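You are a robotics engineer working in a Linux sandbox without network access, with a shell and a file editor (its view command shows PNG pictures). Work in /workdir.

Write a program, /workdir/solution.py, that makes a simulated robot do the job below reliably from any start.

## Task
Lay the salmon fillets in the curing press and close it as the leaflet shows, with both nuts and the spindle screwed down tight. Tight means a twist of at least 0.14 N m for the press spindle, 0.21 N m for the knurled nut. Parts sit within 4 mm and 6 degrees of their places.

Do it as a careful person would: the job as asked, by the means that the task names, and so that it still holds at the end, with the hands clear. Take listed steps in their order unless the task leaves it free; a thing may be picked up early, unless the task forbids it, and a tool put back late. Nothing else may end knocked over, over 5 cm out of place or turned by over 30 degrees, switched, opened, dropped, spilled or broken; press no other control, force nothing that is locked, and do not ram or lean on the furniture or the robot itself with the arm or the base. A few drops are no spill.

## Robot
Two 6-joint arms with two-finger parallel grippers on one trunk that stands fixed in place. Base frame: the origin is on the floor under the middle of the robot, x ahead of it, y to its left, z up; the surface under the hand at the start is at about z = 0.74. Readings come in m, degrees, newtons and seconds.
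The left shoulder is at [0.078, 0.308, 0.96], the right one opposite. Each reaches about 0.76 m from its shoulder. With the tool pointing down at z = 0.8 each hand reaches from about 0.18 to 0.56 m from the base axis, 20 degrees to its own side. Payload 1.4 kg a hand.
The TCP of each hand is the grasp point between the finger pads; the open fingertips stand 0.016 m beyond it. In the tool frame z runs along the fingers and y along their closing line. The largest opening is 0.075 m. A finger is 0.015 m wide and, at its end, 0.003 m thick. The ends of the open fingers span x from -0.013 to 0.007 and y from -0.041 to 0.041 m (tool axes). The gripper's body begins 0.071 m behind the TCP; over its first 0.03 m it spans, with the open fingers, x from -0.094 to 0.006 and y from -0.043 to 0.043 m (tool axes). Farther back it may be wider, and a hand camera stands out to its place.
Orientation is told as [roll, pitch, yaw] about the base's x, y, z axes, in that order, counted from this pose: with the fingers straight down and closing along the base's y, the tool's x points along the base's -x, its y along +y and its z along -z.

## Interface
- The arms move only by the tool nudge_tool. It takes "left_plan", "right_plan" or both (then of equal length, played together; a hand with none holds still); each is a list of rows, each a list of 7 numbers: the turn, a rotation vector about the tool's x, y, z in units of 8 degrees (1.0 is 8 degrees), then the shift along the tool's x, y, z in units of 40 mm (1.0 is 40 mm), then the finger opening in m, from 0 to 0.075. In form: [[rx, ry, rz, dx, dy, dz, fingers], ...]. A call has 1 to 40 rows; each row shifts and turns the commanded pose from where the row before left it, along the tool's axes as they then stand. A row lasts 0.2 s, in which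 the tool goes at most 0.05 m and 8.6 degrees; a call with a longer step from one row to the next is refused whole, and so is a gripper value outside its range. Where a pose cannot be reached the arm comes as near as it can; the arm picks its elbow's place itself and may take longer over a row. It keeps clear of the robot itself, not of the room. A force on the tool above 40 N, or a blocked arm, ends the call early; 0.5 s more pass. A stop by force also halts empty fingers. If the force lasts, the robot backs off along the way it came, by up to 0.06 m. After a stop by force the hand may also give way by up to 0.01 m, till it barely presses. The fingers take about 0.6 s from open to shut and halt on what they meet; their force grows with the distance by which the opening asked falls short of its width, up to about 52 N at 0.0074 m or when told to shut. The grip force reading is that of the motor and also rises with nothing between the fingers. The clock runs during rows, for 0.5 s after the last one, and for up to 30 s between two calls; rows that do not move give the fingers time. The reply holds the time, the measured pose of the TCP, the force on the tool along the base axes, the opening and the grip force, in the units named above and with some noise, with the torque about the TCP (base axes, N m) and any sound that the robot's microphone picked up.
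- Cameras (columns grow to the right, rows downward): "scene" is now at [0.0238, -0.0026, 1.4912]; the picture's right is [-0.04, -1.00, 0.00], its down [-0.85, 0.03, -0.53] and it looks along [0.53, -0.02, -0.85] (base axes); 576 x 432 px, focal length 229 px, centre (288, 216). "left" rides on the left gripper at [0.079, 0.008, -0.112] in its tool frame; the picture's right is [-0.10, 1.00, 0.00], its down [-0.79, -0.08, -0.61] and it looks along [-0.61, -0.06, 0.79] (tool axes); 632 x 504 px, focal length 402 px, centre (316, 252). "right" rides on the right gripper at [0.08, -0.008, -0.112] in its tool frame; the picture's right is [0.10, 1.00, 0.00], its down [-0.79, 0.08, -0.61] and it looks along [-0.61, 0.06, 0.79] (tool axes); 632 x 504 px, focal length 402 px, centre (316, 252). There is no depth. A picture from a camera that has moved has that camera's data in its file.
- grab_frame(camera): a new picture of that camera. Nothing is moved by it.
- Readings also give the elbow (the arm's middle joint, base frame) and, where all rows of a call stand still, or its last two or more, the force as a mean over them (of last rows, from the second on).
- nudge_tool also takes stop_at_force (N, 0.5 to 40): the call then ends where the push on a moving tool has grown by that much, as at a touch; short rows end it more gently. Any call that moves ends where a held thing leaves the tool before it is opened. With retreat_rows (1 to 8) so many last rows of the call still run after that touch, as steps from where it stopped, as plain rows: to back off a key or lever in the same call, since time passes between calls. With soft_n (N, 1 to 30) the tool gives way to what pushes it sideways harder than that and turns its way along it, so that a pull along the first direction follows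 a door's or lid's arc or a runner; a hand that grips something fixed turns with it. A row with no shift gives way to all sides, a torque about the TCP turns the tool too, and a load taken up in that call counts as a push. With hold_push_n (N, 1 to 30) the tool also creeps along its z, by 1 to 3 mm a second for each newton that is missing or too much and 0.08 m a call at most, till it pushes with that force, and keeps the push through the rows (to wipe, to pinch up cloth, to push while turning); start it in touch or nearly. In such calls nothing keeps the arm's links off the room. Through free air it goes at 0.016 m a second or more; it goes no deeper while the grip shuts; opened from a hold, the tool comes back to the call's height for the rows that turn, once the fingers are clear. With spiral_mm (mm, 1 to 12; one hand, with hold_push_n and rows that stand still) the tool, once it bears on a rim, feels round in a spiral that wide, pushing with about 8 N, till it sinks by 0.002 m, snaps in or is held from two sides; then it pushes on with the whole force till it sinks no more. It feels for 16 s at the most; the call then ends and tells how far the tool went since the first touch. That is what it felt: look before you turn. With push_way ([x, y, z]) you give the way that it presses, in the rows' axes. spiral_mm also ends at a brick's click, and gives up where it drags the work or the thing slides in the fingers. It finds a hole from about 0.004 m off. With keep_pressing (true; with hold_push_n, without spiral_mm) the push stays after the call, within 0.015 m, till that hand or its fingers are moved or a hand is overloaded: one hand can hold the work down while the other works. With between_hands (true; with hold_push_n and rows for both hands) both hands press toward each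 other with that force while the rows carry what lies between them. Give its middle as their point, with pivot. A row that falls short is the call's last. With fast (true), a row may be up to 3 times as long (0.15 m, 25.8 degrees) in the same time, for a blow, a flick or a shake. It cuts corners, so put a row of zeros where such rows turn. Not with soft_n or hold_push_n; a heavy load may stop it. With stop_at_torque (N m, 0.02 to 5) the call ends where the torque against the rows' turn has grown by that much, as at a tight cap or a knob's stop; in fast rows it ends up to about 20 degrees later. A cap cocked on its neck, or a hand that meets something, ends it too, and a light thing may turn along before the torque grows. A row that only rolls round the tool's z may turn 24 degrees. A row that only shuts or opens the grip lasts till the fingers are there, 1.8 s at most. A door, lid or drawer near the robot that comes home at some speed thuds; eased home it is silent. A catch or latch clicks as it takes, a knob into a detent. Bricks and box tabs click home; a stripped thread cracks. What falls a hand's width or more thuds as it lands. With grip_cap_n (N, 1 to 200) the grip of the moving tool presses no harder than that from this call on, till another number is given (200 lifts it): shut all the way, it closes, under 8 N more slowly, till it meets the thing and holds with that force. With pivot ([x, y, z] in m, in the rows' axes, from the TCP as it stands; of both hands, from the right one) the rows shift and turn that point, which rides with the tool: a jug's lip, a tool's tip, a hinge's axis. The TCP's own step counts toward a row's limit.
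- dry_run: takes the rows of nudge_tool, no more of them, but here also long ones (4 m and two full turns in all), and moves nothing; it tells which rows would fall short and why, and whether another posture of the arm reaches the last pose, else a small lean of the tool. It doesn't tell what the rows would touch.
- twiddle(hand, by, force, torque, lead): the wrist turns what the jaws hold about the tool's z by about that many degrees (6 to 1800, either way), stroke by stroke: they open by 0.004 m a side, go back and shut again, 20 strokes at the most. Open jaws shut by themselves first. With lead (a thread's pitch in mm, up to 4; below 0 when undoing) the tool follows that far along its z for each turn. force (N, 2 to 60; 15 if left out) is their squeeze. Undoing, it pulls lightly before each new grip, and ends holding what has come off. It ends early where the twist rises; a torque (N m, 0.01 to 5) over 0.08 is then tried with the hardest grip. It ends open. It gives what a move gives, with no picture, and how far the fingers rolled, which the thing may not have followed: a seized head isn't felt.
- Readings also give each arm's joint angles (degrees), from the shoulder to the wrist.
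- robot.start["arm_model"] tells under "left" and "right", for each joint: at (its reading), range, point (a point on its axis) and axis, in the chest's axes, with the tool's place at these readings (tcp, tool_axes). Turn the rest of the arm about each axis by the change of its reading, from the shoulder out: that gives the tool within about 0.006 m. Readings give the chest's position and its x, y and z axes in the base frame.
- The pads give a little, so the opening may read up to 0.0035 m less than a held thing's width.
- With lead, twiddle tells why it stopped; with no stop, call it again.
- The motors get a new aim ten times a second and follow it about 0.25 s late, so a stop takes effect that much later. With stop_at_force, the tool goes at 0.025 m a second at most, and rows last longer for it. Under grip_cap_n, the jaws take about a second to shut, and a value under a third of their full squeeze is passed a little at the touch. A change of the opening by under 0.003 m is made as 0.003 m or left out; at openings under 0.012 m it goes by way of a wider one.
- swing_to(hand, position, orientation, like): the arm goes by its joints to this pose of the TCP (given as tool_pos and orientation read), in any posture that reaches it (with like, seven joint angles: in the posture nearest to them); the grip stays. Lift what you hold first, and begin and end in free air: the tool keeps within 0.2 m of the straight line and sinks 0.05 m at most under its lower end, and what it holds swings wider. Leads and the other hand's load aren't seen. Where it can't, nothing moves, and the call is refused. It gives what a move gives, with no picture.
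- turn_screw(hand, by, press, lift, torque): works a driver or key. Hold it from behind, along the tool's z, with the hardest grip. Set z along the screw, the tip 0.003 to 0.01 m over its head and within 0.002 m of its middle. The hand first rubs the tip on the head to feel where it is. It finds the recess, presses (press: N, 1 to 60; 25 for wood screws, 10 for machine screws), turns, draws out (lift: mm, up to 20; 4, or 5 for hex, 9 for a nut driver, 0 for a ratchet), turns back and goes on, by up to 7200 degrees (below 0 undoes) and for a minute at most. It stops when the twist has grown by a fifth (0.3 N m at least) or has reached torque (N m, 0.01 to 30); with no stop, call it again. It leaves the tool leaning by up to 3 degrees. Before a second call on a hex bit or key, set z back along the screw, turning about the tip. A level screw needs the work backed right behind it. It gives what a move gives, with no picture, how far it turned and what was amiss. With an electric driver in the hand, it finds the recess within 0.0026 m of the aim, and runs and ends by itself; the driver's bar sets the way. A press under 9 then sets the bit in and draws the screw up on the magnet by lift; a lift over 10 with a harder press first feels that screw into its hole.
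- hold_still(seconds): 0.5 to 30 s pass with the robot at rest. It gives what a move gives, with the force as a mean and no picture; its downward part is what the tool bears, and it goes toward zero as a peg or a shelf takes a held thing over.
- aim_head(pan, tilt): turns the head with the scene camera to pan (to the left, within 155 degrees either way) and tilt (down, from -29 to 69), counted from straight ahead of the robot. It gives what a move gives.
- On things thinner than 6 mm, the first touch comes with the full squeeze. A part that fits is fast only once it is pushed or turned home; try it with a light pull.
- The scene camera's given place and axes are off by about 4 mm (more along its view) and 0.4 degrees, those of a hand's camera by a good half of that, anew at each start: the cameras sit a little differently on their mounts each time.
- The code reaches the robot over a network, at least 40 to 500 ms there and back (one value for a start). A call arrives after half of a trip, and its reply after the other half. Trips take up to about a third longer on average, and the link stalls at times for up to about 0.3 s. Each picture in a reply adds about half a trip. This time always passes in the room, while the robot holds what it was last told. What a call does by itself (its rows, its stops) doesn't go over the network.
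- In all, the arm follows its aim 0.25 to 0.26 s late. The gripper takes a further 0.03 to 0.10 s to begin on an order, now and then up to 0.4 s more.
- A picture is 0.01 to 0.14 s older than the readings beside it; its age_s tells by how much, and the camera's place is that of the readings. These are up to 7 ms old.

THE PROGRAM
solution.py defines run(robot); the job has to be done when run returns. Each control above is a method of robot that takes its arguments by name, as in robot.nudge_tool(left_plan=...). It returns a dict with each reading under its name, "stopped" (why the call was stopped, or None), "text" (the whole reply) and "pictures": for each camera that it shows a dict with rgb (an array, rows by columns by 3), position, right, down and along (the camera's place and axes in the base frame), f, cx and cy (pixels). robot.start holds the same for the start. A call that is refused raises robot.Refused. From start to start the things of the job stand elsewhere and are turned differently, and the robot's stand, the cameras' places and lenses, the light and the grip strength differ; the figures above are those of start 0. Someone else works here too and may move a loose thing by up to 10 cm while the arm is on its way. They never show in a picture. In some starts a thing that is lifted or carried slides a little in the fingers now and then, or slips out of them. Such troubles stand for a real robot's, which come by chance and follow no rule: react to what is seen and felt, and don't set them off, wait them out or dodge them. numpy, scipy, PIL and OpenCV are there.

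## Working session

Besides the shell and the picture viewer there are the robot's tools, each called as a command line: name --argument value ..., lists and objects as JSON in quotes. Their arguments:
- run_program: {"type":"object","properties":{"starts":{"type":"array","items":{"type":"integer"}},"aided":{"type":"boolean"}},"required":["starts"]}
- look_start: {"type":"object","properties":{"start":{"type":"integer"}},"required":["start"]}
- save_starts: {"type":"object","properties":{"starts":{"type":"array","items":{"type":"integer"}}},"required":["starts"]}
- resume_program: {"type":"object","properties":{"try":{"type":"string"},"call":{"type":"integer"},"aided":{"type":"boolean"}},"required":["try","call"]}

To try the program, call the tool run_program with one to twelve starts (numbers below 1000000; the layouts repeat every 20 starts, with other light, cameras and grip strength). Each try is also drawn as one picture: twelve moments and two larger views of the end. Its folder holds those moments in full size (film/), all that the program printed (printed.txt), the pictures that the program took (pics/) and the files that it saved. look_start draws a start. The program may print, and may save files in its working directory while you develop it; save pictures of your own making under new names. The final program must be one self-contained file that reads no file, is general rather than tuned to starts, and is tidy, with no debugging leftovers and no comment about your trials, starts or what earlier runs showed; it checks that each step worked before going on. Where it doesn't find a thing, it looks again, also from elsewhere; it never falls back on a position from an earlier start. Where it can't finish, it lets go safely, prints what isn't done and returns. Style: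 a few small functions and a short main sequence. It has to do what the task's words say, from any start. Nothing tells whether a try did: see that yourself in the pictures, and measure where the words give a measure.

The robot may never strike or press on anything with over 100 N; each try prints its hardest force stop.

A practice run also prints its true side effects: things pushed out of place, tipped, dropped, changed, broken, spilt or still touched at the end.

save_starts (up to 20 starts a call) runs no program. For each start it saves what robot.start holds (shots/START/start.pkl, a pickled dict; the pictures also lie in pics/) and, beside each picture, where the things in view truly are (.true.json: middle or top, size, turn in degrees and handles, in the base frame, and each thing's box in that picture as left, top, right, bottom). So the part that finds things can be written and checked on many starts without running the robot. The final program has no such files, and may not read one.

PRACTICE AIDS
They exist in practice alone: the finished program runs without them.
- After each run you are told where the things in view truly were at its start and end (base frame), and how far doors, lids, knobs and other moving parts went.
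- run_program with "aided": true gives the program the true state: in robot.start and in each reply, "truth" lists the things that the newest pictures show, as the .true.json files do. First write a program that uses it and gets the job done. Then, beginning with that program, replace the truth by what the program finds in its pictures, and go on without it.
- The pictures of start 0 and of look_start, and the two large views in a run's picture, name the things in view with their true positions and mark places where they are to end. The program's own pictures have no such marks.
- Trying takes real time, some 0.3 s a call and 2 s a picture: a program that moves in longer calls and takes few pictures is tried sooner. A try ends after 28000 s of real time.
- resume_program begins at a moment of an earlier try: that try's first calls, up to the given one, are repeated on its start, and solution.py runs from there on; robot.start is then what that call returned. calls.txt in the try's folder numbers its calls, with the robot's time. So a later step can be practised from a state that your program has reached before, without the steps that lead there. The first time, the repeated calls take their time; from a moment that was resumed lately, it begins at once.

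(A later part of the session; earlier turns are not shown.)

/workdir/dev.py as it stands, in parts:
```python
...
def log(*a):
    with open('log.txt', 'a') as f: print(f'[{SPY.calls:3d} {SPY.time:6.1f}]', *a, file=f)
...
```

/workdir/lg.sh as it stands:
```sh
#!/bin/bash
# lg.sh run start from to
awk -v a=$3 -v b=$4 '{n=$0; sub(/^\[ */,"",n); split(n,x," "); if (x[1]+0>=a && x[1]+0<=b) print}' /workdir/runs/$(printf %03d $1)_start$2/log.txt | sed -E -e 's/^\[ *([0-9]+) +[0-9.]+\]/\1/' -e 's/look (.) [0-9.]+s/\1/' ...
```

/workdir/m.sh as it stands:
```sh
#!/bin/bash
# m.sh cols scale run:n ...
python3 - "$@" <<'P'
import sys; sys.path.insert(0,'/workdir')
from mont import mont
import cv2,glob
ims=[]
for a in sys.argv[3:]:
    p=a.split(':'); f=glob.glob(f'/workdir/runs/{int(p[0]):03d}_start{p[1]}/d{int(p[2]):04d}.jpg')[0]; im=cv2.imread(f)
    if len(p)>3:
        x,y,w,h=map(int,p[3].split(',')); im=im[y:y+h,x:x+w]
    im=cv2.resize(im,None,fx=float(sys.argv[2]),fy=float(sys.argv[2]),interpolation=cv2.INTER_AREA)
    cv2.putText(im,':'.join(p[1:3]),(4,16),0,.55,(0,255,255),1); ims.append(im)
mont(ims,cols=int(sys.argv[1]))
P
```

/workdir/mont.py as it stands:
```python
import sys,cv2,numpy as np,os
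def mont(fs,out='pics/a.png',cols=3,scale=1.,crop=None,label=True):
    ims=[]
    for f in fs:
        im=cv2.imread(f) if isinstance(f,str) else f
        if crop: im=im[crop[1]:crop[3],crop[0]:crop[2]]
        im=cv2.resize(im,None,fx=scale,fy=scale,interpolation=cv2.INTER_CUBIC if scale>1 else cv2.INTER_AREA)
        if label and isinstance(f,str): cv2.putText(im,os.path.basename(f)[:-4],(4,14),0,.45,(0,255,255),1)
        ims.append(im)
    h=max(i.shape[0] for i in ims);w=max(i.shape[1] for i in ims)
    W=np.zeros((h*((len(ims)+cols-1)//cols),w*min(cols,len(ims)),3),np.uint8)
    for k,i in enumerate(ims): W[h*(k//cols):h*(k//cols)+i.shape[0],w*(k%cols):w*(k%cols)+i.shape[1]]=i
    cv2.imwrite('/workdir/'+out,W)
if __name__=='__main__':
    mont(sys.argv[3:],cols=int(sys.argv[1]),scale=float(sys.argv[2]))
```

run_program --starts '[4,6,7,8,10,11,12,13,14,15,16,17]' --aided true

```text
start 4: the program ran to its end; ended at 2632 s after 1337 calls; force stops 0; side effects: none; picture: runs/026_start4/film.png
truly, at the start (base frame, m): press base middle [0.488, 0.037, 0.822], turned -91.0 degrees; curing dish middle [0.37, 0.308, 0.758], turned -92.0 degrees; drain rack middle [0.5, 0.312, 0.769], turned -90.0 degrees; salmon fillet middle [0.354, -0.168, 0.761], turned -83.0 degrees; lemon slice middle [0.424, -0.321, 0.753], turned 94.0 degrees; cucumber slice middle [0.31, -0.453, 0.745], turned 149.0 degrees; salmon fillet middle [0.367, -0.242, 0.761], turned -77.0 degrees; lemon slice middle [0.31, -0.372, 0.749], turned -46.0 degrees; cucumber slice middle [0.518, -0.433, 0.745], turned 21.0 degrees; juniper sachet middle [0.315, 0.044, 0.749], turned 113.0 degrees; press plate middle [0.522, -0.215, 0.753], turned -90.0 degrees; thrust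 cap middle [0.709, -0.184, 0.748], turned 73.0 degrees; press beam middle [0.602, 0.04, 0.75], turned -90.0 degrees; collar middle [0.596, 0.408, 0.744], turned 97.0 degrees; collar middle [0.611, 0.234, 0.744], turned -105.0 degrees; press spindle middle [0.719, -0.285, 0.756], turned 68.0 degrees
truly, at the end (base frame, m): press base middle [0.497, 0.031, 0.822], turned -91.0 degrees; curing dish middle [0.497, 0.03, 0.782], turned 89.0 degrees; drain rack middle [0.497, 0.031, 0.797], turned -91.0 degrees; salmon fillet middle [0.494, -0.016, 0.789], turned -89.0 degrees; salmon fillet middle [0.497, 0.079, 0.789], turned -91.0 degrees; press plate middle [0.498, 0.031, 0.825], turned -91.0 degrees; thrust cap middle [0.498, 0.031, 0.838], turned 106.0 degrees; press beam middle [0.497, 0.03, 0.878], turned -91.0 degrees; collar middle [0.499, 0.149, 0.892], turned 83.0 degrees; press spindle middle [0.497, 0.03, 0.885], turned 120.0 degrees; knurled nut middle [0.499, 0.149, 0.905], turned 23.0 degrees; knurled nut middle [0.496, -0.087, 0.905], turned 45.0 degrees; fish board middle [0.37, -0.261, 0.744], turned -80.0 degrees; lemon peel tube middle [0.437, 0.72, 0.807], turned -90.0 degrees; cardamom tube middle [0.437, 0.775, 0.807], turned -90.0 degrees; pink pepper tube middle [0.497, 0.72, 0.807], turned -90.0 degrees
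The press is packed and screwed down.

start 6: the program ran to its end; ended at 2514 s after 1251 calls; force stops 0; side effects: none; picture: runs/026_start6/film.png
truly, at the start (base frame, m): press base middle [0.54, 0.051, 0.822], turned -90.0 degrees; curing dish middle [0.431, 0.32, 0.758], turned -93.0 degrees; drain rack middle [0.573, 0.317, 0.769], turned -92.0 degrees; salmon fillet middle [0.373, -0.125, 0.761], turned -177.0 degrees; lemon slice middle [0.349, -0.386, 0.75], turned 126.0 degrees; cucumber slice middle [0.465, -0.425, 0.745], turned -26.0 degrees; salmon fillet middle [0.405, -0.223, 0.761], turned -84.0 degrees; lemon slice middle [0.413, -0.356, 0.753], turned -174.0 degrees; juniper sachet middle [0.4, -0.003, 0.749], turned 148.0 degrees; press plate middle [0.58, -0.207, 0.753], turned -94.0 degrees; thrust cap middle [0.556, -0.436, 0.748], turned 8.0 degrees; press beam middle [0.652, 0.04, 0.75], turned -90.0 degrees; collar middle [0.662, 0.37, 0.744], turned -90.0 degrees; collar middle [0.447, 0.485, 0.744], turned 62.0 degrees; press spindle middle [0.794, -0.201, 0.756], turned 133.0 degrees; knurled nut middle [0.415, 0.124, 0.748], turned 24.0 degrees
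truly, at the end (base frame, m): press base middle [0.538, 0.049, 0.822], turned -91.0 degrees; curing dish middle [0.537, 0.049, 0.782], turned 89.0 degrees; drain rack middle [0.539, 0.051, 0.797], turned -91.0 degrees; salmon fillet middle [0.538, 0.004, 0.789], turned -91.0 degrees; salmon fillet middle [0.538, 0.096, 0.789], turned -91.0 degrees; press plate middle [0.539, 0.05, 0.825], turned -91.0 degrees; thrust cap middle [0.539, 0.05, 0.838], turned 82.0 degrees; press beam middle [0.537, 0.049, 0.878], turned -91.0 degrees; collar middle [0.539, 0.167, 0.892], turned -35.0 degrees; press spindle middle [0.794, -0.201, 0.756], turned 132.0 degrees; knurled nut middle [0.539, 0.167, 0.905], turned 68.0 degrees; knurled nut middle [0.537, -0.069, 0.905], turned 178.0 degrees; fish board middle [0.406, -0.243, 0.744], turned -87.0 degrees; lemon peel tube middle [0.487, 0.72, 0.807], turned -90.0 degrees
Stopped, as the press spindle is not in its place. Not done: press spindle

start 7: the program ran to its end; ended at 2134 s after 1107 calls; force stops 0; side effects: cure cucumber1 broken; picture: runs/026_start7/film.png
truly, at the start (base frame, m): press base middle [0.462, 0.049, 0.822], turned -92.0 degrees; curing dish middle [0.358, 0.343, 0.758], turned 79.0 degrees; drain rack middle [0.512, 0.314, 0.769], turned -91.0 degrees; salmon fillet middle [0.359, -0.162, 0.761], turned -91.0 degrees; lemon slice middle [0.312, -0.434, 0.745], turned -110.0 degrees; cucumber slice middle [0.356, -0.365, 0.753], turned 101.0 degrees; salmon fillet middle [0.375, -0.295, 0.761], turned -94.0 degrees; lemon slice middle [0.473, -0.377, 0.745], turned 99.0 degrees; cucumber slice middle [0.427, -0.45, 0.745], turned 114.0 degrees; juniper sachet middle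 [0.338, 0.056, 0.749], turned 18.0 degrees; press plate middle [0.517, -0.221, 0.753], turned -93.0 degrees; thrust cap middle [0.653, -0.135, 0.748], turned 98.0 degrees; press beam middle [0.691, -0.015, 0.75], turned -158.0 degrees; press spindle middle [0.668, -0.251, 0.756], turned -129.0 degrees; knurled nut middle [0.334, 0.138, 0.748], turned 96.0 degrees; knurled nut middle [0.333, -0.065, 0.748], turned -122.0 degrees
truly, at the end (base frame, m): press base middle [0.461, 0.049, 0.822], turned -92.0 degrees; curing dish middle [0.462, 0.048, 0.782], turned -93.0 degrees; drain rack middle [0.463, 0.051, 0.797], turned 87.0 degrees; salmon fillet middle [0.459, 0.005, 0.789], turned -92.0 degrees; salmon fillet middle [0.464, 0.096, 0.789], turned -92.0 degrees; press plate middle [0.46, 0.047, 0.825], turned -92.0 degrees; thrust cap middle [0.461, 0.047, 0.838], turned 146.0 degrees; press beam middle [0.462, 0.048, 0.878], turned -92.0 degrees; collar middle [0.466, 0.166, 0.892], turned 147.0 degrees; press spindle middle [0.462, 0.048, 0.885], turned -167.0 degrees; knurled nut middle [0.466, 0.167, 0.905], turned 125.0 degrees; knurled nut middle [0.456, -0.069, 0.905], turned -103.0 degrees; fish board middle [0.363, -0.257, 0.744], turned -88.0 degrees; lemon peel tube middle [0.437, 0.72, 0.807], turned -90.0 degrees; cardamom tube middle [0.437, 0.775, 0.807], turned -90.0 degrees; pink pepper tube middle [0.497, 0.72, 0.807], turned -90.0 degrees
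The press is packed and screwed down.

start 8: the program ran to its end; ended at 2212 s after 1224 calls; force stops 0; side effects: none; picture: runs/026_start8/film.png
truly, at the start (base frame, m): press base middle [0.513, 0.095, 0.822], turned -87.0 degrees; curing dish middle [0.416, 0.36, 0.758], turned -93.0 degrees; drain rack middle [0.565, 0.36, 0.769], turned -94.0 degrees; salmon fillet middle [0.44, -0.097, 0.761], turned 101.0 degrees; cucumber slice middle [0.387, -0.395, 0.745], turned 90.0 degrees; salmon fillet middle [0.365, -0.228, 0.761], turned -32.0 degrees; lemon slice middle [0.472, -0.345, 0.751], turned 124.0 degrees; cucumber slice middle [0.745, -0.196, 0.745], turned 124.0 degrees; juniper sachet middle [0.368, 0.117, 0.749], turned -168.0 degrees; press plate middle [0.568, -0.152, 0.753], turned -91.0 degrees; press beam middle [0.653, 0.106, 0.75], turned -92.0 degrees; collar middle [0.447, 0.508, 0.744], turned 60.0 degrees; collar middle [0.662, 0.36, 0.744], turned -90.0 degrees; press spindle middle [0.675, -0.106, 0.756], turned 89.0 degrees; knurled nut middle [0.351, 0.213, 0.748], turned -81.0 degrees; knurled nut middle [0.391, -0.024, 0.748], turned -48.0 degrees
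truly, at the end (base frame, m): press base middle [0.518, 0.084, 0.822], turned -86.0 degrees; curing dish middle [0.517, 0.084, 0.782], turned 94.0 degrees; drain rack middle [0.516, 0.085, 0.797], turned -86.0 degrees; salmon fillet middle [0.519, 0.041, 0.789], turned 94.0 degrees; salmon fillet middle [0.514, 0.133, 0.789], turned -84.0 degrees; press plate middle [0.517, 0.085, 0.825], turned -87.0 degrees; thrust cap middle [0.516, 0.085, 0.838], turned -171.0 degrees; press beam middle [0.518, 0.085, 0.878], turned -86.0 degrees; collar middle [0.509, 0.202, 0.892], turned 0.0 degrees; press spindle middle [0.518, 0.085, 0.885], turned 125.0 degrees; knurled nut middle [0.51, 0.202, 0.905], turned -61.0 degrees; knurled nut middle [0.526, -0.033, 0.905], turned -21.0 degrees; fish board middle [0.422, -0.21, 0.744], turned -90.0 degrees; lemon peel tube middle [0.487, 0.77, 0.807], turned -90.0 degrees
The press is packed and screwed down.

start 10: the program ran to its end; ended at 2361 s after 1171 calls; force stops 1, the hardest at 49 N; side effects: cure spindle on the floor; picture: runs/026_start10/film.png
truly, at the start (base frame, m): press base middle [0.477, 0.058, 0.822], turned -86.0 degrees; curing dish middle [0.369, 0.365, 0.758], turned -86.0 degrees; drain rack middle [0.517, 0.315, 0.769], turned -90.0 degrees; salmon fillet middle [0.765, -0.238, 0.753], turned -157.0 degrees; lemon slice middle [0.328, -0.166, 0.753], turned 157.0 degrees; cucumber slice middle [0.311, -0.371, 0.753], turned -68.0 degrees; salmon fillet middle [0.362, -0.256, 0.761], turned -64.0 degrees; lemon slice middle [0.348, -0.442, 0.745], turned 91.0 degrees; cucumber slice middle [0.588, -0.438, 0.745], turned -116.0 degrees; juniper sachet middle [0.324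, 0.115, 0.749], turned 109.0 degrees; press plate middle [0.509, -0.202, 0.753], turned -94.0 degrees; thrust cap middle [0.474, -0.334, 0.748], turned -60.0 degrees; press beam middle [0.602, 0.04, 0.75], turned -90.0 degrees; collar middle [0.514, 0.444, 0.744], turned -9.0 degrees; collar middle [0.606, 0.267, 0.744], turned 56.0 degrees; press spindle middle [0.462, -0.405, 0.756], turned -76.0 degrees
truly, at the end (base frame, m): press base middle [0.481, 0.061, 0.822], turned -90.0 degrees; curing dish middle [0.482, 0.061, 0.782], turned 90.0 degrees; drain rack middle [0.481, 0.063, 0.797], turned 90.0 degrees; salmon fillet middle [0.483, 0.109, 0.789], turned -90.0 degrees; salmon fillet middle [0.482, 0.017, 0.789], turned -90.0 degrees; press plate middle [0.483, 0.061, 0.825], turned -92.0 degrees; thrust cap middle [0.483, 0.061, 0.838], turned 32.0 degrees; press beam middle [0.481, 0.062, 0.878], turned -90.0 degrees; collar middle [0.481, -0.056, 0.892], turned 58.0 degrees; knurled nut middle [0.48, 0.179, 0.905], turned -173.0 degrees; knurled nut middle [0.481, -0.057, 0.905], turned -108.0 degrees; fish board middle [0.372, -0.26, 0.744], turned -90.0 degrees; lemon peel tube middle [0.437, 0.72, 0.807], turned -90.0 degrees; pink pepper tube middle [0.497, 0.72, 0.807], turned -90.0 degrees
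Stopped, as the press spindle is not in its place. Not done: press spindle

start 11: the program ran to its end; ended at 786 s after 426 calls; force stops 0; side effects: none; picture: runs/026_start11/film.png
truly, at the start (base frame, m): press base middle [0.464, -0.065, 0.822], turned -88.0 degrees; curing dish middle [0.372, 0.235, 0.758], turned -83.0 degrees; drain rack middle [0.512, 0.184, 0.769], turned -89.0 degrees; salmon fillet middle [0.719, -0.344, 0.753], turned 94.0 degrees; lemon slice middle [0.423, -0.306, 0.753], turned 154.0 degrees; cucumber slice middle [0.652, -0.251, 0.745], turned -23.0 degrees; salmon fillet middle [0.329, -0.318, 0.761], turned -108.0 degrees; lemon slice middle [0.387, -0.536, 0.745], turned 115.0 degrees; cucumber slice middle [0.303, -0.466, 0.751], turned 6.0 degrees; juniper sachet middle [0.319, 0.008, 0.749], turned -42.0 degrees; press plate middle [0.522, -0.315, 0.753], turned -90.0 degrees; press beam middle [0.593, -0.056, 0.75], turned -94.0 degrees; collar middle [0.614, 0.245, 0.744], turned -83.0 degrees; collar middle [0.55, 0.313, 0.744], turned -156.0 degrees; press spindle middle [0.518, -0.523, 0.756], turned 110.0 degrees; knurled nut middle [0.604, 0.122, 0.748], turned -34.0 degrees
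truly, at the end (base frame, m): press base middle [0.432, 0.06, 0.822], turned -63.0 degrees; curing dish middle [0.431, 0.058, 0.782], turned -63.0 degrees; drain rack middle [0.432, 0.055, 0.797], turned -63.0 degrees; salmon fillet middle [0.46, -0.119, 0.753], turned 105.0 degrees; lemon slice middle [0.423, -0.306, 0.753], turned 154.0 degrees; cucumber slice middle [0.652, -0.251, 0.745], turned -23.0 degrees; salmon fillet middle [0.465, -0.111, 0.779], turned -89.0 degrees; lemon slice middle [0.387, -0.536, 0.745], turned 115.0 degrees; cucumber slice middle [0.303, -0.466, 0.751], turned 6.0 degrees; juniper sachet middle [0.319, 0.008, 0.749], turned -42.0 degrees; press plate middle [0.522, -0.315, 0.753], turned -90.0 degrees; thrust cap middle [0.675, -0.492, 0.748], turned -102.0 degrees; press beam middle [0.593, -0.056, 0.75], turned -94.0 degrees; collar middle [0.614, 0.245, 0.744], turned -83.0 degrees; collar middle [0.55, 0.313, 0.744], turned -156.0 degrees; press spindle middle [0.518, -0.523, 0.756], turned 110.0 degrees
Stopped, as the salmon fillet is not in its place. Not done: salmon fillet, salmon fillet, juniper sachet, cucumber slice, lemon slice, lemon slice, cucumber slice, press plate, thrust cap, press beam, collar, collar, knurled nut, knurled nut, press spindle

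start 12: the program ran to its end; ended at 1068 s after 535 calls; force stops 0; side effects: none; picture: runs/026_start12/film.png
truly, at the start (base frame, m): press base middle [0.529, 0.063, 0.822], turned -91.0 degrees; curing dish middle [0.418, 0.323, 0.758], turned -101.0 degrees; drain rack middle [0.578, 0.36, 0.769], turned -90.0 degrees; salmon fillet middle [0.345, -0.155, 0.76], turned 11.0 degrees; lemon slice middle [0.463, -0.188, 0.753], turned 168.0 degrees; cucumber slice middle [0.77, -0.151, 0.745], turned 20.0 degrees; salmon fillet middle [0.401, -0.268, 0.761], turned 77.0 degrees; lemon slice middle [0.397, -0.384, 0.753], turned -47.0 degrees; cucumber slice middle [0.719, -0.228, 0.745], turned 108.0 degrees; juniper sachet middle [0.351, 0.039, 0.749], turned -1.0 degrees; press plate middle [0.561, -0.198, 0.753], turned -92.0 degrees; thrust cap middle [0.547, -0.321, 0.748], turned -64.0 degrees; press beam middle [0.657, 0.032, 0.75], turned -89.0 degrees; collar middle [0.635, 0.238, 0.744], turned -106.0 degrees; collar middle [0.664, 0.327, 0.744], turned -87.0 degrees; press spindle middle [0.543, -0.418, 0.756], turned 36.0 degrees
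truly, at the end (base frame, m): press base middle [0.529, 0.063, 0.822], turned -91.0 degrees; curing dish middle [0.529, 0.064, 0.782], turned 89.0 degrees; drain rack middle [0.531, 0.067, 0.797], turned 89.0 degrees; salmon fillet middle [0.334, -0.135, 0.757], turned 32.0 degrees; lemon slice middle [0.551, 0.018, 0.781], turned -151.0 degrees; cucumber slice middle [0.553, 0.108, 0.807], turned 58.0 degrees; salmon fillet middle [0.531, 0.111, 0.789], turned 89.0 degrees; lemon slice middle [0.506, 0.107, 0.807], turned 0.0 degrees; cucumber slice middle [0.505, 0.017, 0.781], turned 92.0 degrees; juniper sachet middle [0.529, 0.063, 0.785], turned 89.0 degrees; press plate middle [0.561, -0.198, 0.753], turned -92.0 degrees; thrust cap middle [0.547, -0.321, 0.748], turned -64.0 degrees; press beam middle [0.657, 0.032, 0.75], turned -89.0 degrees; collar middle [0.635, 0.238, 0.744], turned -106.0 degrees; collar middle [0.664, 0.327, 0.744], turned -87.0 degrees; press spindle middle [0.543, -0.418, 0.756], turned 36.0 degrees
Stopped, as the cucumber slice is not in its place. Not done: cucumber slice, lemon slice, lemon slice, cucumber slice, press plate, thrust cap, press beam, collar, collar, knurled nut, knurled nut, press spindle

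start 13: the program ran to its end; ended at 2827 s after 1237 calls; force stops 0; side effects: cure spindle on the floor; picture: runs/026_start13/film.png
truly, at the start (base frame, m): press base middle [0.475, 0.05, 0.822], turned -86.0 degrees; curing dish middle [0.345, 0.331, 0.758], turned -91.0 degrees; drain rack middle [0.493, 0.335, 0.769], turned -101.0 degrees; salmon fillet middle [0.703, -0.149, 0.753], turned 121.0 degrees; lemon slice middle [0.425, -0.161, 0.753], turned 123.0 degrees; cucumber slice middle [0.41, -0.288, 0.753], turned -89.0 degrees; salmon fillet middle [0.327, -0.178, 0.761], turned -35.0 degrees; lemon slice middle [0.385, -0.432, 0.745], turned 10.0 degrees; cucumber slice middle [0.537, -0.425, 0.745], turned -38.0 degrees; juniper sachet middle [0.335, -0.008, 0.749], turned 144.0 degrees; press plate middle [0.527, -0.22, 0.753], turned -89.0 degrees; thrust cap middle [0.509, -0.336, 0.748], turned -91.0 degrees; press beam middle [0.602, 0.04, 0.75], turned -90.0 degrees; collar middle [0.51, 0.518, 0.744], turned -109.0 degrees; collar middle [0.609, 0.282, 0.744], turned -92.0 degrees; press spindle middle [0.742, -0.299, 0.756], turned 131.0 degrees
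truly, at the end (base frame, m): press base middle [0.474, 0.049, 0.822], turned -85.0 degrees; curing dish middle [0.473, 0.048, 0.782], turned 95.0 degrees; drain rack middle [0.475, 0.051, 0.797], turned -86.0 degrees; salmon fillet middle [0.47, 0.096, 0.789], turned 95.0 degrees; salmon fillet middle [0.478, 0.005, 0.789], turned -86.0 degrees; juniper sachet middle [0.472, 0.05, 0.785], turned -86.0 degrees; press plate middle [0.47, 0.047, 0.825], turned -85.0 degrees; thrust cap middle [0.47, 0.047, 0.838], turned 0.0 degrees; press beam middle [0.473, 0.049, 0.878], turned -85.0 degrees; collar middle [0.485, -0.068, 0.892], turned -109.0 degrees; press spindle middle [0.469, -0.574, 0.016], turned 169.0 degrees; knurled nut middle [0.463, 0.167, 0.905], turned 149.0 degrees; knurled nut middle [0.485, -0.068, 0.905], turned -145.0 degrees; lemon peel tube middle [0.437, 0.72, 0.807], turned -90.0 degrees; fish board middle [0.381, -0.244, 0.744], turned -89.0 degrees; pink pepper tube middle [0.497, 0.72, 0.807], turned -90.0 degrees
Stopped, as the press spindle is not in its place. Not done: press spindle

start 14: the program ran to its end; ended at 755 s after 370 calls; force stops 0; side effects: none; picture: runs/026_start14/film.png
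truly, at the start (base frame, m): press base middle [0.457, -0.01, 0.822], turned -90.0 degrees; curing dish middle [0.346, 0.247, 0.758], turned -89.0 degrees; drain rack middle [0.493, 0.267, 0.769], turned -80.0 degrees; salmon fillet middle [0.354, -0.217, 0.761], turned -89.0 degrees; lemon slice middle [0.336, -0.491, 0.745], turned 21.0 degrees; cucumber slice middle [0.392, -0.354, 0.753], turned -86.0 degrees; salmon fillet middle [0.359, -0.292, 0.761], turned -83.0 degrees; lemon slice middle [0.298, -0.372, 0.752], turned -108.0 degrees; cucumber slice middle [0.396, -0.41, 0.753], turned -46.0 degrees; juniper sachet middle [0.324, 0.0, 0.749], turned 83.0 degrees; press plate middle [0.504, -0.259, 0.753], turned -94.0 degrees; thrust cap middle [0.49, -0.447, 0.748], turned 156.0 degrees; press beam middle [0.698, -0.19, 0.75], turned -89.0 degrees; collar middle [0.536, 0.428, 0.744], turned -161.0 degrees; collar middle [0.583, 0.093, 0.744], turned -20.0 degrees; knurled nut middle [0.327, 0.096, 0.748], turned -130.0 degrees
truly, at the end (base frame, m): press base middle [0.457, -0.01, 0.822], turned -90.0 degrees; curing dish middle [0.456, -0.011, 0.782], turned -89.0 degrees; drain rack middle [0.457, -0.01, 0.797], turned -90.0 degrees; salmon fillet middle [0.455, 0.034, 0.789], turned -89.0 degrees; lemon slice middle [0.336, -0.491, 0.745], turned 21.0 degrees; cucumber slice middle [0.48, 0.035, 0.807], turned -36.0 degrees; salmon fillet middle [0.454, -0.056, 0.789], turned -89.0 degrees; lemon slice middle [0.298, -0.372, 0.752], turned -108.0 degrees; cucumber slice middle [0.396, -0.41, 0.753], turned -46.0 degrees; juniper sachet middle [0.457, -0.011, 0.785], turned 90.0 degrees; press plate middle [0.504, -0.259, 0.753], turned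 -94.0 degrees; thrust cap middle [0.49, -0.447, 0.748], turned 156.0 degrees; press beam middle [0.698, -0.19, 0.75], turned -89.0 degrees; collar middle [0.536, 0.428, 0.744], turned -161.0 degrees; collar middle [0.583, 0.093, 0.744], turned -20.0 degrees; press spindle middle [0.685, -0.432, 0.756], turned 146.0 degrees
Stopped, as the lemon slice is not in its place. Not done: cucumber slice, lemon slice, lemon slice, cucumber slice, press plate, thrust cap, press beam, collar, collar, knurled nut, knurled nut, press spindle

start 15: the program ran to its end; ended at 2206 s after 1049 calls; force stops 0; side effects: none; picture: runs/026_start15/film.png
truly, at the start (base frame, m): press base middle [0.469, -0.001, 0.822], turned -91.0 degrees; curing dish middle [0.379, 0.283, 0.758], turned -88.0 degrees; drain rack middle [0.571, 0.398, 0.769], turned 91.0 degrees; salmon fillet middle [0.384, -0.41, 0.761], turned 83.0 degrees; lemon slice middle [0.435, -0.486, 0.745], turned -73.0 degrees; cucumber slice middle [0.509, -0.432, 0.745], turned 112.0 degrees; salmon fillet middle [0.364, -0.281, 0.761], turned -90.0 degrees; lemon slice middle [0.365, -0.488, 0.745], turned 152.0 degrees; cucumber slice middle [0.48, -0.326, 0.745], turned -49.0 degrees; juniper sachet middle [0.321, 0.091, 0.749], turned 153.0 degrees; press plate middle [0.633, -0.244, 0.753], turned -4.0 degrees; thrust cap middle [0.72, -0.381, 0.748], turned -135.0 degrees; press beam middle [0.593, -0.011, 0.75], turned -92.0 degrees; collar middle [0.534, 0.209, 0.744], turned 180.0 degrees; collar middle [0.516, 0.276, 0.744], turned -69.0 degrees; press spindle middle [0.482, -0.211, 0.756], turned 117.0 degrees
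truly, at the end (base frame, m): press base middle [0.469, 0.0, 0.822], turned -91.0 degrees; curing dish middle [0.468, 0.0, 0.782], turned -91.0 degrees; drain rack middle [0.469, 0.002, 0.797], turned 88.0 degrees; salmon fillet middle [0.471, 0.047, 0.789], turned 91.0 degrees; salmon fillet middle [0.467, -0.045, 0.789], turned -92.0 degrees; press plate middle [0.469, -0.002, 0.825], turned 89.0 degrees; thrust cap middle [0.469, -0.003, 0.838], turned -77.0 degrees; press beam middle [0.468, -0.001, 0.878], turned -91.0 degrees; collar middle [0.466, -0.119, 0.892], turned 151.0 degrees; collar middle [0.47, 0.118, 0.892], turned -70.0 degrees; press spindle middle [0.468, -0.001, 0.885], turned 129.0 degrees; knurled nut middle [0.467, -0.118, 0.905], turned 59.0 degrees; knurled nut middle [0.471, 0.118, 0.905], turned -55.0 degrees; fish board middle [0.363, -0.301, 0.744], turned -93.0 degrees; lemon peel tube middle [0.437, 0.67, 0.807], turned -90.0 degrees; cardamom tube middle [0.437, 0.725, 0.807], turned -90.0 degrees
The press is packed and screwed down.

start 16: the program ran to its end; ended at 305 s after 122 calls; force stops 0; side effects: none; picture: runs/026_start16/film.png
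truly, at the start (base frame, m): press base middle [0.472, 0.063, 0.822], turned -93.0 degrees; curing dish middle [0.378, 0.365, 0.758], turned -82.0 degrees; drain rack middle [0.517, 0.315, 0.769], turned -90.0 degrees; salmon fillet middle [0.293, -0.144, 0.758], turned -8.0 degrees; lemon slice middle [0.493, -0.35, 0.745], turned -120.0 degrees; cucumber slice middle [0.294, -0.36, 0.749], turned -32.0 degrees; salmon fillet middle [0.375, -0.269, 0.761], turned -10.0 degrees; lemon slice middle [0.442, -0.445, 0.745], turned 176.0 degrees; juniper sachet middle [0.329, 0.08, 0.749], turned 41.0 degrees; press plate middle [0.508, -0.198, 0.753], turned -95.0 degrees; thrust cap middle [0.701, -0.165, 0.748], turned 154.0 degrees; press beam middle [0.6, 0.04, 0.75], turned -91.0 degrees; collar middle [0.541, 0.451, 0.744], turned -120.0 degrees; collar middle [0.611, 0.237, 0.744], turned -85.0 degrees; press spindle middle [0.714, -0.013, 0.756], turned 137.0 degrees; knurled nut middle [0.321, 0.169, 0.748], turned 84.0 degrees
truly, at the end (base frame, m): press base middle [0.472, 0.063, 0.822], turned -93.0 degrees; curing dish middle [0.47, 0.062, 0.782], turned 87.0 degrees; drain rack middle [0.473, 0.063, 0.797], turned 87.0 degrees; salmon fillet middle [0.293, -0.144, 0.758], turned -8.0 degrees; lemon slice middle [0.493, -0.35, 0.745], turned -120.0 degrees; cucumber slice middle [0.294, -0.36, 0.749], turned -32.0 degrees; salmon fillet middle [0.375, -0.269, 0.761], turned -10.0 degrees; lemon slice middle [0.442, -0.445, 0.745], turned 176.0 degrees; cucumber slice middle [0.735, -0.316, 0.745], turned -6.0 degrees; juniper sachet middle [0.329, 0.08, 0.749], turned 41.0 degrees; press plate middle [0.508, -0.198, 0.753], turned -95.0 degrees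; thrust cap middle [0.701, -0.165, 0.748], turned 154.0 degrees; press beam middle [0.6, 0.04, 0.75], turned -91.0 degrees; collar middle [0.541, 0.451, 0.744], turned -120.0 degrees; collar middle [0.611, 0.237, 0.744], turned -85.0 degrees; press spindle middle [0.714, -0.013, 0.756], turned 137.0 degrees
Stopped, as the salmon fillet is not in its place. Not done: salmon fillet, salmon fillet, juniper sachet, cucumber slice, lemon slice, lemon slice, cucumber slice, press plate, thrust cap, press beam, collar, collar, knurled nut, knurled nut, press spindle

start 17: the program ran to its end; ended at 1408 s after 624 calls; force stops 1, the hardest at 46 N; side effects: none; picture: runs/026_start17/film.png
truly, at the start (base frame, m): press base middle [0.491, -0.016, 0.822], turned -91.0 degrees; curing dish middle [0.419, 0.326, 0.758], turned 78.0 degrees; drain rack middle [0.567, 0.265, 0.769], turned -90.0 degrees; salmon fillet middle [0.418, -0.228, 0.761], turned -92.0 degrees; lemon slice middle [0.498, -0.498, 0.745], turned 158.0 degrees; cucumber slice middle [0.352, -0.379, 0.751], turned 152.0 degrees; salmon fillet middle [0.42, -0.303, 0.761], turned -86.0 degrees; lemon slice middle [0.355, -0.461, 0.75], turned 158.0 degrees; cucumber slice middle [0.451, -0.423, 0.753], turned -49.0 degrees; juniper sachet middle [0.371, 0.162, 0.749], turned -97.0 degrees; press plate middle [0.566, -0.26, 0.753], turned -85.0 degrees; thrust cap middle [0.769, -0.249, 0.748], turned 98.0 degrees; press beam middle [0.658, 0.019, 0.75], turned -90.0 degrees; collar middle [0.468, 0.177, 0.744], turned 129.0 degrees; collar middle [0.657, 0.249, 0.744], turned -21.0 degrees; press spindle middle [0.773, -0.395, 0.756], turned -10.0 degrees
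truly, at the end (base frame, m): press base middle [0.491, -0.017, 0.822], turned -90.0 degrees; curing dish middle [0.488, -0.018, 0.787], turned -94.0 degrees; drain rack middle [0.488, -0.015, 0.802], turned -94.0 degrees; salmon fillet middle [0.493, -0.053, 0.793], turned -96.0 degrees; lemon slice middle [0.498, -0.498, 0.745], turned 158.0 degrees; cucumber slice middle [0.352, -0.379, 0.751], turned 152.0 degrees; salmon fillet middle [0.49, 0.035, 0.794], turned -90.0 degrees; lemon slice middle [0.355, -0.461, 0.75], turned 158.0 degrees; cucumber slice middle [0.451, -0.423, 0.753], turned -49.0 degrees; juniper sachet middle [0.495, -0.01, 0.791], turned 176.0 degrees; press plate middle [0.566, -0.26, 0.753], turned -85.0 degrees; thrust cap middle [0.769, -0.249, 0.748], turned 98.0 degrees; press beam middle [0.658, 0.019, 0.75], turned -90.0 degrees; collar middle [0.468, 0.177, 0.744], turned 129.0 degrees; collar middle [0.657, 0.249, 0.744], turned -21.0 degrees; press spindle middle [0.773, -0.395, 0.756], turned -10.0 degrees
Stopped, as the juniper sachet is not in its place. Not done: salmon fillet, salmon fillet, juniper sachet, cucumber slice, lemon slice, lemon slice, cucumber slice, press plate, thrust cap, press beam, collar, collar, knurled nut, knurled nut, press spindle
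```

```bash
cd /workdir; cat > st.sh <<'E'
#!/bin/bash
# st.sh RUN [starts]: troubles by start
r=$(printf %03d $1); shift
for d in $(if [ $# = 0 ]; then ls -dv runs/${r}_start*; else for s in $@; do echo runs/${r}_start$s; done; fi); do echo "== ${d#runs/} $(tail -1 $d/log.txt | cut -c1-40) takes $(grep -ac TAKE $d/log.txt) pulls $(grep -ac PULL $d/log.txt)"; grep -a -E "PRINT|Error" $d/log.txt | grep -a -v -E "PRINT (Stopped|The press)" | sed -E 's/^\[ *([0-9]+) [^]]*\] PRINT [^:]*: the /\1 /' | cut -c1-95 | awk '{c=$1; $1=""; if(!($0 in n)){o[++k]=$0; f[$0]=c}; n[$0]++} END{for(i=1;i<=k;i++) printf " %s:%s%s;", f[o[i]], o[i], (n[o[i]]>1?" x" n[o[i]]:""); if(k) print ""}'; done
E
chmod +x st.sh; ./st.sh 26
```

```text
== 026_start4 [1337 2631.9] END cpu 392 takes 24 pulls 2
 241: juniper sachet is not where it was; 278: left arm cannot reach that far; 284: left arm was stopped: stopped in row 11 (left hand): the held thing left the tool; the comm; 588: press beam has moved x4; 672: collar has moved x2; 854: knurled nut has moved;
== 026_start6 [1251 2513.6] END cpu 407 takes 18 pulls 16
 643: collar does not go on; 1051: press spindle is not where it was x3; 1107: press spindle has moved;
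== 026_start7 [1107 2134.4] END cpu 281 takes 20 pulls 0
 35: curing dish has moved; 121: salmon fillet has moved; 389: cucumber slice is not in the hand as it should be;
== 026_start8 [1224 2212.3] END cpu 290 takes 19 pulls 1
 289: lemon slice is not in the hand as it should be; 889: right arm cannot reach that far;
== 026_start10 [1171 2360.9] END cpu 501 takes 22 pulls 6
 163: right arm was stopped: stopped in row 4 (right hand): the held thing left the tool; the com; 582: press beam has moved; 1065: press spindle is not where it was x4; 1071: press spindle has moved x5; 1081: press spindle is not in the hand as it should be x2; 1090: left arm was stopped: stopped in row 4 (left hand): the force on the tool passed its limit; 1139: left arm was stopped: stopped in row 4 (left hand): the arm was blocked (hand on something;
== 026_start11 [426  786.2] END cpu 184 takes 10 pulls 0
 123: drain rack does not go down; 193: salmon fillet is not in the hand as it should be x2; 238: salmon fillet has moved x9; 248: salmon fillet is not where it was;
== 026_start12 [535 1068.1] END cpu 341 takes 17 pulls 1
 249: salmon fillet is not in the hand as it should be; 453: cucumber slice is not where it was x3; 457: cucumber slice has moved x9; 477: cucumber slice is not in the hand as it should be; 531: cucumber slice is out of reach x2;
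== 026_start13 [1237 2826.9] END cpu 599 takes 27 pulls 5
 636: right arm was stopped: stopped in row 7 (right hand): the held thing left the tool; the com; 697: knurled nut is not where it was x11; 783: left arm cannot reach that far; 795: knurled nut has moved; 1126: press spindle is not in the hand as it should be; 1133: press spindle is not where it was x8; 1195: press spindle has moved x3; 1203: press spindle is out of reach;
== 026_start14 [370  754.4] END cpu 141 takes 24 pulls 0
 79: left arm was stopped: stopped in row 7 (left hand): the held thing left the tool; the comman; 140: right arm was stopped: stopped in row 5 (right hand): the held thing left the tool; the com; 289: right arm was stopped: a row fell short x16;
== 026_start15 [1049 2206.3] END cpu 271 takes 18 pulls 0
 267: lemon slice has moved; 918: left arm cannot reach that far;
== 026_start16 [122  305.0] END cpu 59 takes 2 pulls 0
 106: right arm was stopped: a row fell short x16;
== 026_start17 [624 1408.2] END cpu 346 takes 17 pulls 6
 270: salmon fillet is not where it was; 306: salmon fillet has shifted in the hand; 447: juniper sachet has moved x6; 461: juniper sachet is not where it was x6; 486: juniper sachet is not in the hand as it should be; 576: right arm was stopped: stopped in row 3 (right hand): the force on the tool passed its limi;
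```

```bash
cd /workdir && ./lg.sh 26 16 102 108 | cut -c1-330; grep -a -A1 -E "^(105|106|107) " runs/026_start16/calls_full.txt | grep -a -o -E "(^1[0-9]+ .*|right_(tool_pos|orientation|joint angles|elbow): [^|]*|[^|]*short[^|]*)" | cut -c1-400; ./lg.sh 26 14 284 290 | cut -c1-330;  grep -a -A1 -E "^(289) " runs/026_start14/calls_full.txt | grep -a -o -E "(^2[0-9]+ .*|right_(tool_pos|orientation|joint angles|elbow): [^|]*|[^|]*short[^|]*)" | cut -c1-400; grep -a -h -o "[^|]*short by[^|]*" runs/026*/calls_full.txt | sed -E 's/[0-9.]+/N/g' | sort | uniq -c | sort -rn | cut -c1-260 | head
```

```text
102 l w75.0 rack 0.94 err[-1 -0 0] tilt 0/0 off [-0.3 -0.3 0.1] turn -0.0 lean 0.1
102 SEATED rack [-0.3 -0.3 0.1] turn -0.0 lean 0.1
103 SNAP 1 drain rack
103 SEATED rack [-0.3 -0.3 0.1] turn -0.0 lean 0.1
105 view r fillet dist 0.30 az -144 el 48 2s
106 ! nudge_tool right hand out of reach, approached as far as the arm can: row 10 (row 10: the arm would meet the robot's body; short by 0.023 m and 5.0 degrees)
106 PRINT salmon fillet: the right arm was stopped: a row fell short
106 view r fillet dist 0.30 az -144 el 48 2s
107 ! nudge_tool right hand out of reach, approached as far as the arm can: row 1 (row 1: the arm would meet the robot's body; short by 0.023 m and 4.0 degrees)
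107 PRINT salmon fillet: the right arm was stopped: a row fell short
107 view r fillet dist 0.30 az -144 el 48 2s
108 ! nudge_tool right hand out of reach, approached as far as the arm can: row 1 (row 1: the arm would meet the robot's body; short by 0.023 m and 4.0 degrees)
108 PRINT salmon fillet: the right arm was stopped: a row fell short
108 view r fillet dist 0.30 az -144 el 48 1s
105 nudge_tool {'left_plan': 20} 
right_tool_pos: [0.2154, -0.4902, 1.0297] 
right_orientation: [-2.1, -11.7, -49.0] 
right_joint angles: [-49.3, -5.8, 0.0, 97.9, 76.3, 92.1, -0.3] 
right_elbow: [0.0558, -0.2949, 1.2231] 
106 nudge_tool {'right_plan': 13} 
right_tool_pos: [0.2376, -0.2175, 0.9003] 
right_orientation: [19.7, -13.7, 1.9] 
right_joint angles: [8.2, -21.0, 0.0, 141.5, 43.7, 71.8, 6.4] 
right_elbow: [-0.0139, -0.311, 1.2071] 
 right hand out of reach, approached as far as the arm can: row 10 (row 10: the arm would meet the robot's body; short by 0.023 m and 5.0 degrees) 
107 nudge_tool {'right_plan': 4} 
right_tool_pos: [0.2373, -0.2158, 0.8996] 
right_orientation: [19.9, -13.9, 1.9] 
right_joint angles: [8.5, -21.3, 0.0, 141.8, 43.3, 71.8, 6.8] 
right_elbow: [-0.015, -0.3109, 1.2061] 
 right hand out of reach, approached as far as the arm can: row 1 (row 1: the arm would meet the robot's body; short by 0.023 m and 4.0 degrees) 
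286 r w74.9 lemon 0.95 err[0 -1 -0] tilt 21/21
286 TAKE lemon [302.3 -377.9 747.5] right cost 0.8 tilt -0 swing 0 open 55 at [0 0 6]
288 r w54.3 lemon 0.85 err[0 -0 -0] tilt 21/21
289 ! nudge_tool right hand out of reach, approached as far as the arm can: row 3 (row 3: the arm would meet the robot's body; short by 0.007 m and 0.0 degrees)
289 PRINT lemon slice: the right arm was stopped: a row fell short
289 view r lemon dist 0.22 az 162 el 65 1s
289 nudge_tool {'right_plan': 8} 
right_tool_pos: [0.2953, -0.3735, 0.7846] 
right_orientation: [7.6, -20.0, -19.9] 
right_joint angles: [-22.7, 6.6, 0.0, 148.9, 4.9, 81.5, -2.6] 
right_elbow: [0.1058, -0.3188, 1.2219] 
 right hand out of reach, approached as far as the arm can: row 3 (row 3: the arm would meet the robot's body; short by 0.007 m and 0.0 degrees) 
     32  right hand out of reach, approached as far as the arm can: row N (row N: the arm would meet the robot's body; short by N m and N degrees) 
```

```bash
cd /workdir && grep -a "BASE MOVED" runs/026_start11/log.txt | cut -c1-90; ./lg.sh 26 11 160 200 | cut -c1-175
```

```text
[171  293.3]    BASE MOVED nudge_tool (0.464, -0.064, 0.822, -88.0)
[269  492.0]    BASE MOVED nudge_tool (0.463, -0.065, 0.822, -88.0)
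[278  515.1]    BASE MOVED nudge_tool (0.432, 0.059, 0.822, -63.0)
[279  517.9]    BASE MOVED nudge_tool (0.432, 0.06, 0.822, -63.0)
160 l w74.9 rack 0.90 err[1 0 -1] tilt 1/0 inhand [31.2 -83.8 35.8] off [5.6 -6 28 ] turn -0.8 lean 0.5
162 r w3.3 rack 0.90 err[-1 -1 4] tilt 1/1 inhand [31.5 -83.7 35.8] off [2.4 -3 37.9] turn 0.1 lean 1.0 | low: nut0.4 dish0.5
163 l w74.9 rack 0.97 err[-1 -1 0] tilt 1/1 inhand [32 -83.2 37.9] off [2.7 -3.5 34.2] turn 0.5 lean 0.9
164 trim [-3.3 -2.9 3.8]5.6 -> [-0.3 -0.7 -0.9]1.5 1 calls
165 r w3.3 rack 0.85 err[-1 0 0] tilt 1/1 inhand [31.5 -83.4 35.7] off [0.6 -0.1 39.4] turn 0.3 lean 1.1
166 l w74.9 rack 0.99 err[-0 0 0] tilt 1/1 inhand [31.4 -83.4 36 ] off [0.6 -0.6 39.2] turn 0.4 lean 1.1
168 r w3.3 rack 0.90 err[-1 -0 1] tilt 1/1 inhand [31.4 -83.4 36.1] off [1.1 -1.2 3.7] turn -0.0 lean 0.8
169 l w74.9 rack 0.94 err[0 -0 0] tilt 1/1 inhand [31.2 -83.5 36.3] off [1.1 -2.2 3.4] turn 0.1 lean 0.8
170 trim [-2.2 -1.2 -1.4]2.7 -> [0.4 -1.2 -0.1]1.6 1 calls
171 BASE MOVED nudge_tool (0.464, -0.064, 0.822, -88.0)
173 l w74.9 rack 0.96 err[1 1 0] tilt 0/0 off [1.2 0.3 0.1] turn 0.4 lean 0.1
174 view r rack dist 0.27 az 175 el 26 3s
178 r w74.9 rack 0.97 err[1 1 -0] tilt 0/0 off [0.7 0.3 -0 ] turn 0.3 lean 0.1
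178 SEATED rack [0.7 0.3 -0 ] turn 0.3 lean 0.1
179 SNAP 1 drain rack
179 SEATED rack [0.7 0.3 -0 ] turn 0.3 lean 0.1
179 view r fillet dist 0.25 az 176 el 66 1s
181 r w74.9 fillet 0.85 err[-0 0 0] tilt 1/0
181 TAKE fillet [337.1 -318 747.7] right cost 8.7 tilt 10 swing 0 open 61 at [16 -0 18]
183 r w61.1 fillet 0.86 err[-0 0 0] tilt 1/0
185 r w61.1 fillet 0.75 err[-0 0 0] tilt 1/0
186 trim [-2.4 1 0.1]2.8 -> [-1.2 0.9 0.4]1.7 1 calls
189 r w46.9 fillet 0.75 err[-1 1 -1] tilt 3/0 inhand [-11.6 0.3 31.3]
193 r w46.9 fillet 0.38 err[3 0 11] tilt 1/29 inhand [-11.6 0.3 31.3] off [1.2 0.4 31.8] turn 0.1 lean 0.5 | low: fillet0.4
193 PRINT salmon fillet: the salmon fillet is not in the hand as it should be
194 r w46.9 fillet 0.31 err[3 0 11] tilt 1/29 inhand [-11.6 0.3 31.3] off [1.2 0.4 31.8] turn 0.1 lean 0.5 | low: fillet0.3
195 NOT SEATED fillet [1 0.5 31.6] turn 0.1 lean 0.4
195 SPOT [345.2 122.8 740 ] -123 4s
199 r w46.9 fillet 0.44 err[12 18 -10] tilt 1/73 inhand [-11.6 0.3 31.3] | low: fillet0.4
```

```bash
cd /workdir && ./lg.sh 26 11 200 300 | grep -v -E " view |trim" | cut -c1-140 | head -64; ./m.sh 3 0.4 26:11:181 26:11:189 26:11:193 26:11:199 26:11:238 26:11:277
```

```text
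205 r w74.9 fillet 0.49 err[7 8 -35] tilt 0/92 | low: fillet0.5
205 TAKE fillet [348.9 126 740 ] right cost 4.3 tilt 45 swing 0 open 61 at [8 -0 14]
207 r w60.1 fillet 0.52 err[7 9 -35] tilt 0/92 | low: fillet0.5
210 r w60.1 fillet 0.56 err[8 9 -35] tilt 0/92
213 r w45.9 fillet 0.50 err[7 7 -33] tilt 1/93 inhand [4.1 -0 23.7] | low: fillet0.5
217 r w45.9 fillet 0.53 err[10 -0 -35] tilt 0/92 inhand [4.1 -0 23.7] off [2.1 0.9 27.5] turn 0.1 lean 0.5 | low: fillet0.5
219 r w45.9 fillet 0.58 err[10 -1 -34] tilt 6/92 inhand [4.4 -0.4 22.2] off [3.4 1.2 28.5] turn 0.6 lean 6.5
220 l w74.9 fillet 0.54 err[10 -1 -34] tilt 6/92 inhand [4.4 -0.4 22.2] off [3.4 1.2 28.5] turn 0.6 lean 6.5 | low: fillet0.5 spindl0.5
223 r w45.9 fillet 0.61 err[12 -1 -33] tilt 3/86 inhand [4.2 -0.5 22.8] off [-0.3 1.1 29 ] turn 0.5 lean 3.0 | low: beam0.3
224 l w74.9 fillet 0.52 err[12 -1 -33] tilt 3/86 inhand [4.2 -0.5 22.8] off [-0.3 1.1 29 ] turn 0.5 lean 3.0 | low: fillet0.5 spindl0.5
226 r w45.9 fillet 0.65 err[12 -2 -35] tilt 1/89 inhand [4.7 -0.5 23 ] off [0.4 -0.9 6.6] turn 0.1 lean 1.5
227 l w74.9 fillet 0.75 err[12 -1 -35] tilt 1/89 inhand [4.7 -0.4 23.6] off [-0 -1 6.3] turn 0.2 lean 1.2 | low: spindl0.4
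229 r w45.9 fillet 0.71 err[13 -1 -35] tilt 1/88 inhand [4.9 -0.4 23.6] off [1.9 -0.2 1.7] turn 0.2 lean 1.3
230 l w74.9 fillet 0.57 err[13 -1 -35] tilt 1/88 inhand [4.7 -0.5 23.9] off [1.6 -0.2 1.6] turn 0.1 lean 0.8 | low: spindl0.5
234 l w74.9 fillet 0.47 err[11 -3 -35] tilt 0/92 off [-0.6 1.2 -0 ] turn -0.2 lean 0.1 | low: fillet0.5
238 r w74.9 fillet 1.00 err[128 66 -51] tilt 2/92
238 PRINT salmon fillet: the salmon fillet has moved
241 l w74.9 fillet 1.00 err[21 -9 -34] tilt 3/92 off [-9.9 7.5 0.2] turn 81.2 lean 3.0
241 PRINT salmon fillet: the salmon fillet has moved
244 r w74.9 fillet 0.51 err[21 -9 -34] tilt 3/92 off [-9.9 7.5 0.2] turn 81.2 lean 3.0 | low: beam0.5 fillet0.5
244 NOT SEATED fillet [-9.9 7.5 0.2] turn 81.2 lean 3.0
244 TAKE fillet [482.7 -116.5 776.5] right cost 10.5 tilt -0 swing 0 open 61 at [-16 0 18]
248 r w62.0 fillet 0.39 err[18 -8 -34] tilt 3/95 off [-9.9 7.4 0.2] turn 81.3 lean 3.0 | low: fillet0.4
248 PRINT salmon fillet: the salmon fillet is not where it was
252 r w74.9 fillet 0.88 err[8 -6 -1] tilt 0/0 | low: cucumb0.3
252 PRINT salmon fillet: the salmon fillet has moved
254 r w74.9 fillet 0.90 err[3 -3 -1] tilt 0/0
254 TAKE fillet [731.4 -343.1 739.8] right cost 4.2 tilt 50 swing 0 open 61 at [0 0 16]
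256 r w62.0 fillet 0.92 err[3 -3 -1] tilt 0/0
261 r w62.0 fillet 0.78 err[3 -3 -1] tilt 0/0
266 r w46.5 fillet 0.89 err[3 -3 -0] tilt 4/1 inhand [17.9 0.1 20.3]
269 BASE MOVED nudge_tool (0.463, -0.065, 0.822, -88.0)
270 r w46.9 fillet 0.47 err[-2 1 -17] tilt 7/33 inhand [17.9 0.1 20.3] off [-23.1 -1.7 53.7] turn -2.7 lean 7.1 | low: rack0.4 fillet0.5 bea
272 r w46.9 fillet 0.41 err[-2 2 -17] tilt 7/34 inhand [17.9 0.1 20.3] off [-24.4 -1.9 53.2] turn -2.8 lean 7.3 | low: rack0.4 fillet0.4
273 l w74.9 fillet 0.32 err[-3 2 -17] tilt 7/34 inhand [17.9 0.1 20.3] off [-22.6 -2.8 53.2] turn -2.8 lean 7.3 | low: fillet0.3
273 PRINT salmon fillet: the salmon fillet is not in the hand as it should be
274 r w46.9 fillet 0.39 err[-2 2 -18] tilt 7/34 inhand [17.9 0.1 20.3] off [-24.5 -2 53.2] turn -2.5 lean 7.3 | low: rack0.4 fillet0.4
275 NOT SEATED fillet [-24.7 -2.3 52.8] turn -2.5 lean 7.3
275 SPOT [364.8 151.8 740 ] 56 4s
278 BASE MOVED nudge_tool (0.432, 0.059, 0.822, -63.0)
279 BASE MOVED nudge_tool (0.432, 0.06, 0.822, -63.0)
280 r w45.9 fillet 0.52 err[-114 51 -19] tilt 4/15 inhand [17.9 0.1 20.3] | low: fillet0.5
286 r w74.9 fillet 1.00 err[-128 33 0] tilt 0/0 | low: collar0.4
286 PRINT salmon fillet: the salmon fillet has moved
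288 r w74.9 fillet 0.85 err[-128 33 0] tilt 0/0
288 TAKE fillet [310.9 196.3 740 ] left cost 4.1 tilt 45 swing 0 open 70 at [0 0 18]
291 l w70.0 fillet 0.85 err[-128 33 0] tilt 0/0 | low: nut0.5 collar0.1
293 l w70.0 fillet 0.86 err[-128 33 0] tilt 0/0 | low: nut0.3
300 l w45.9 fillet 0.64 err[-125 37 -2] tilt 3/6 inhand [18 -0.3 24.4] | low: collar0.3 beam0.1Traceback (most recent call last):
  File "<stdin>", line 6, in <module>
IndexError: list index out of range
```

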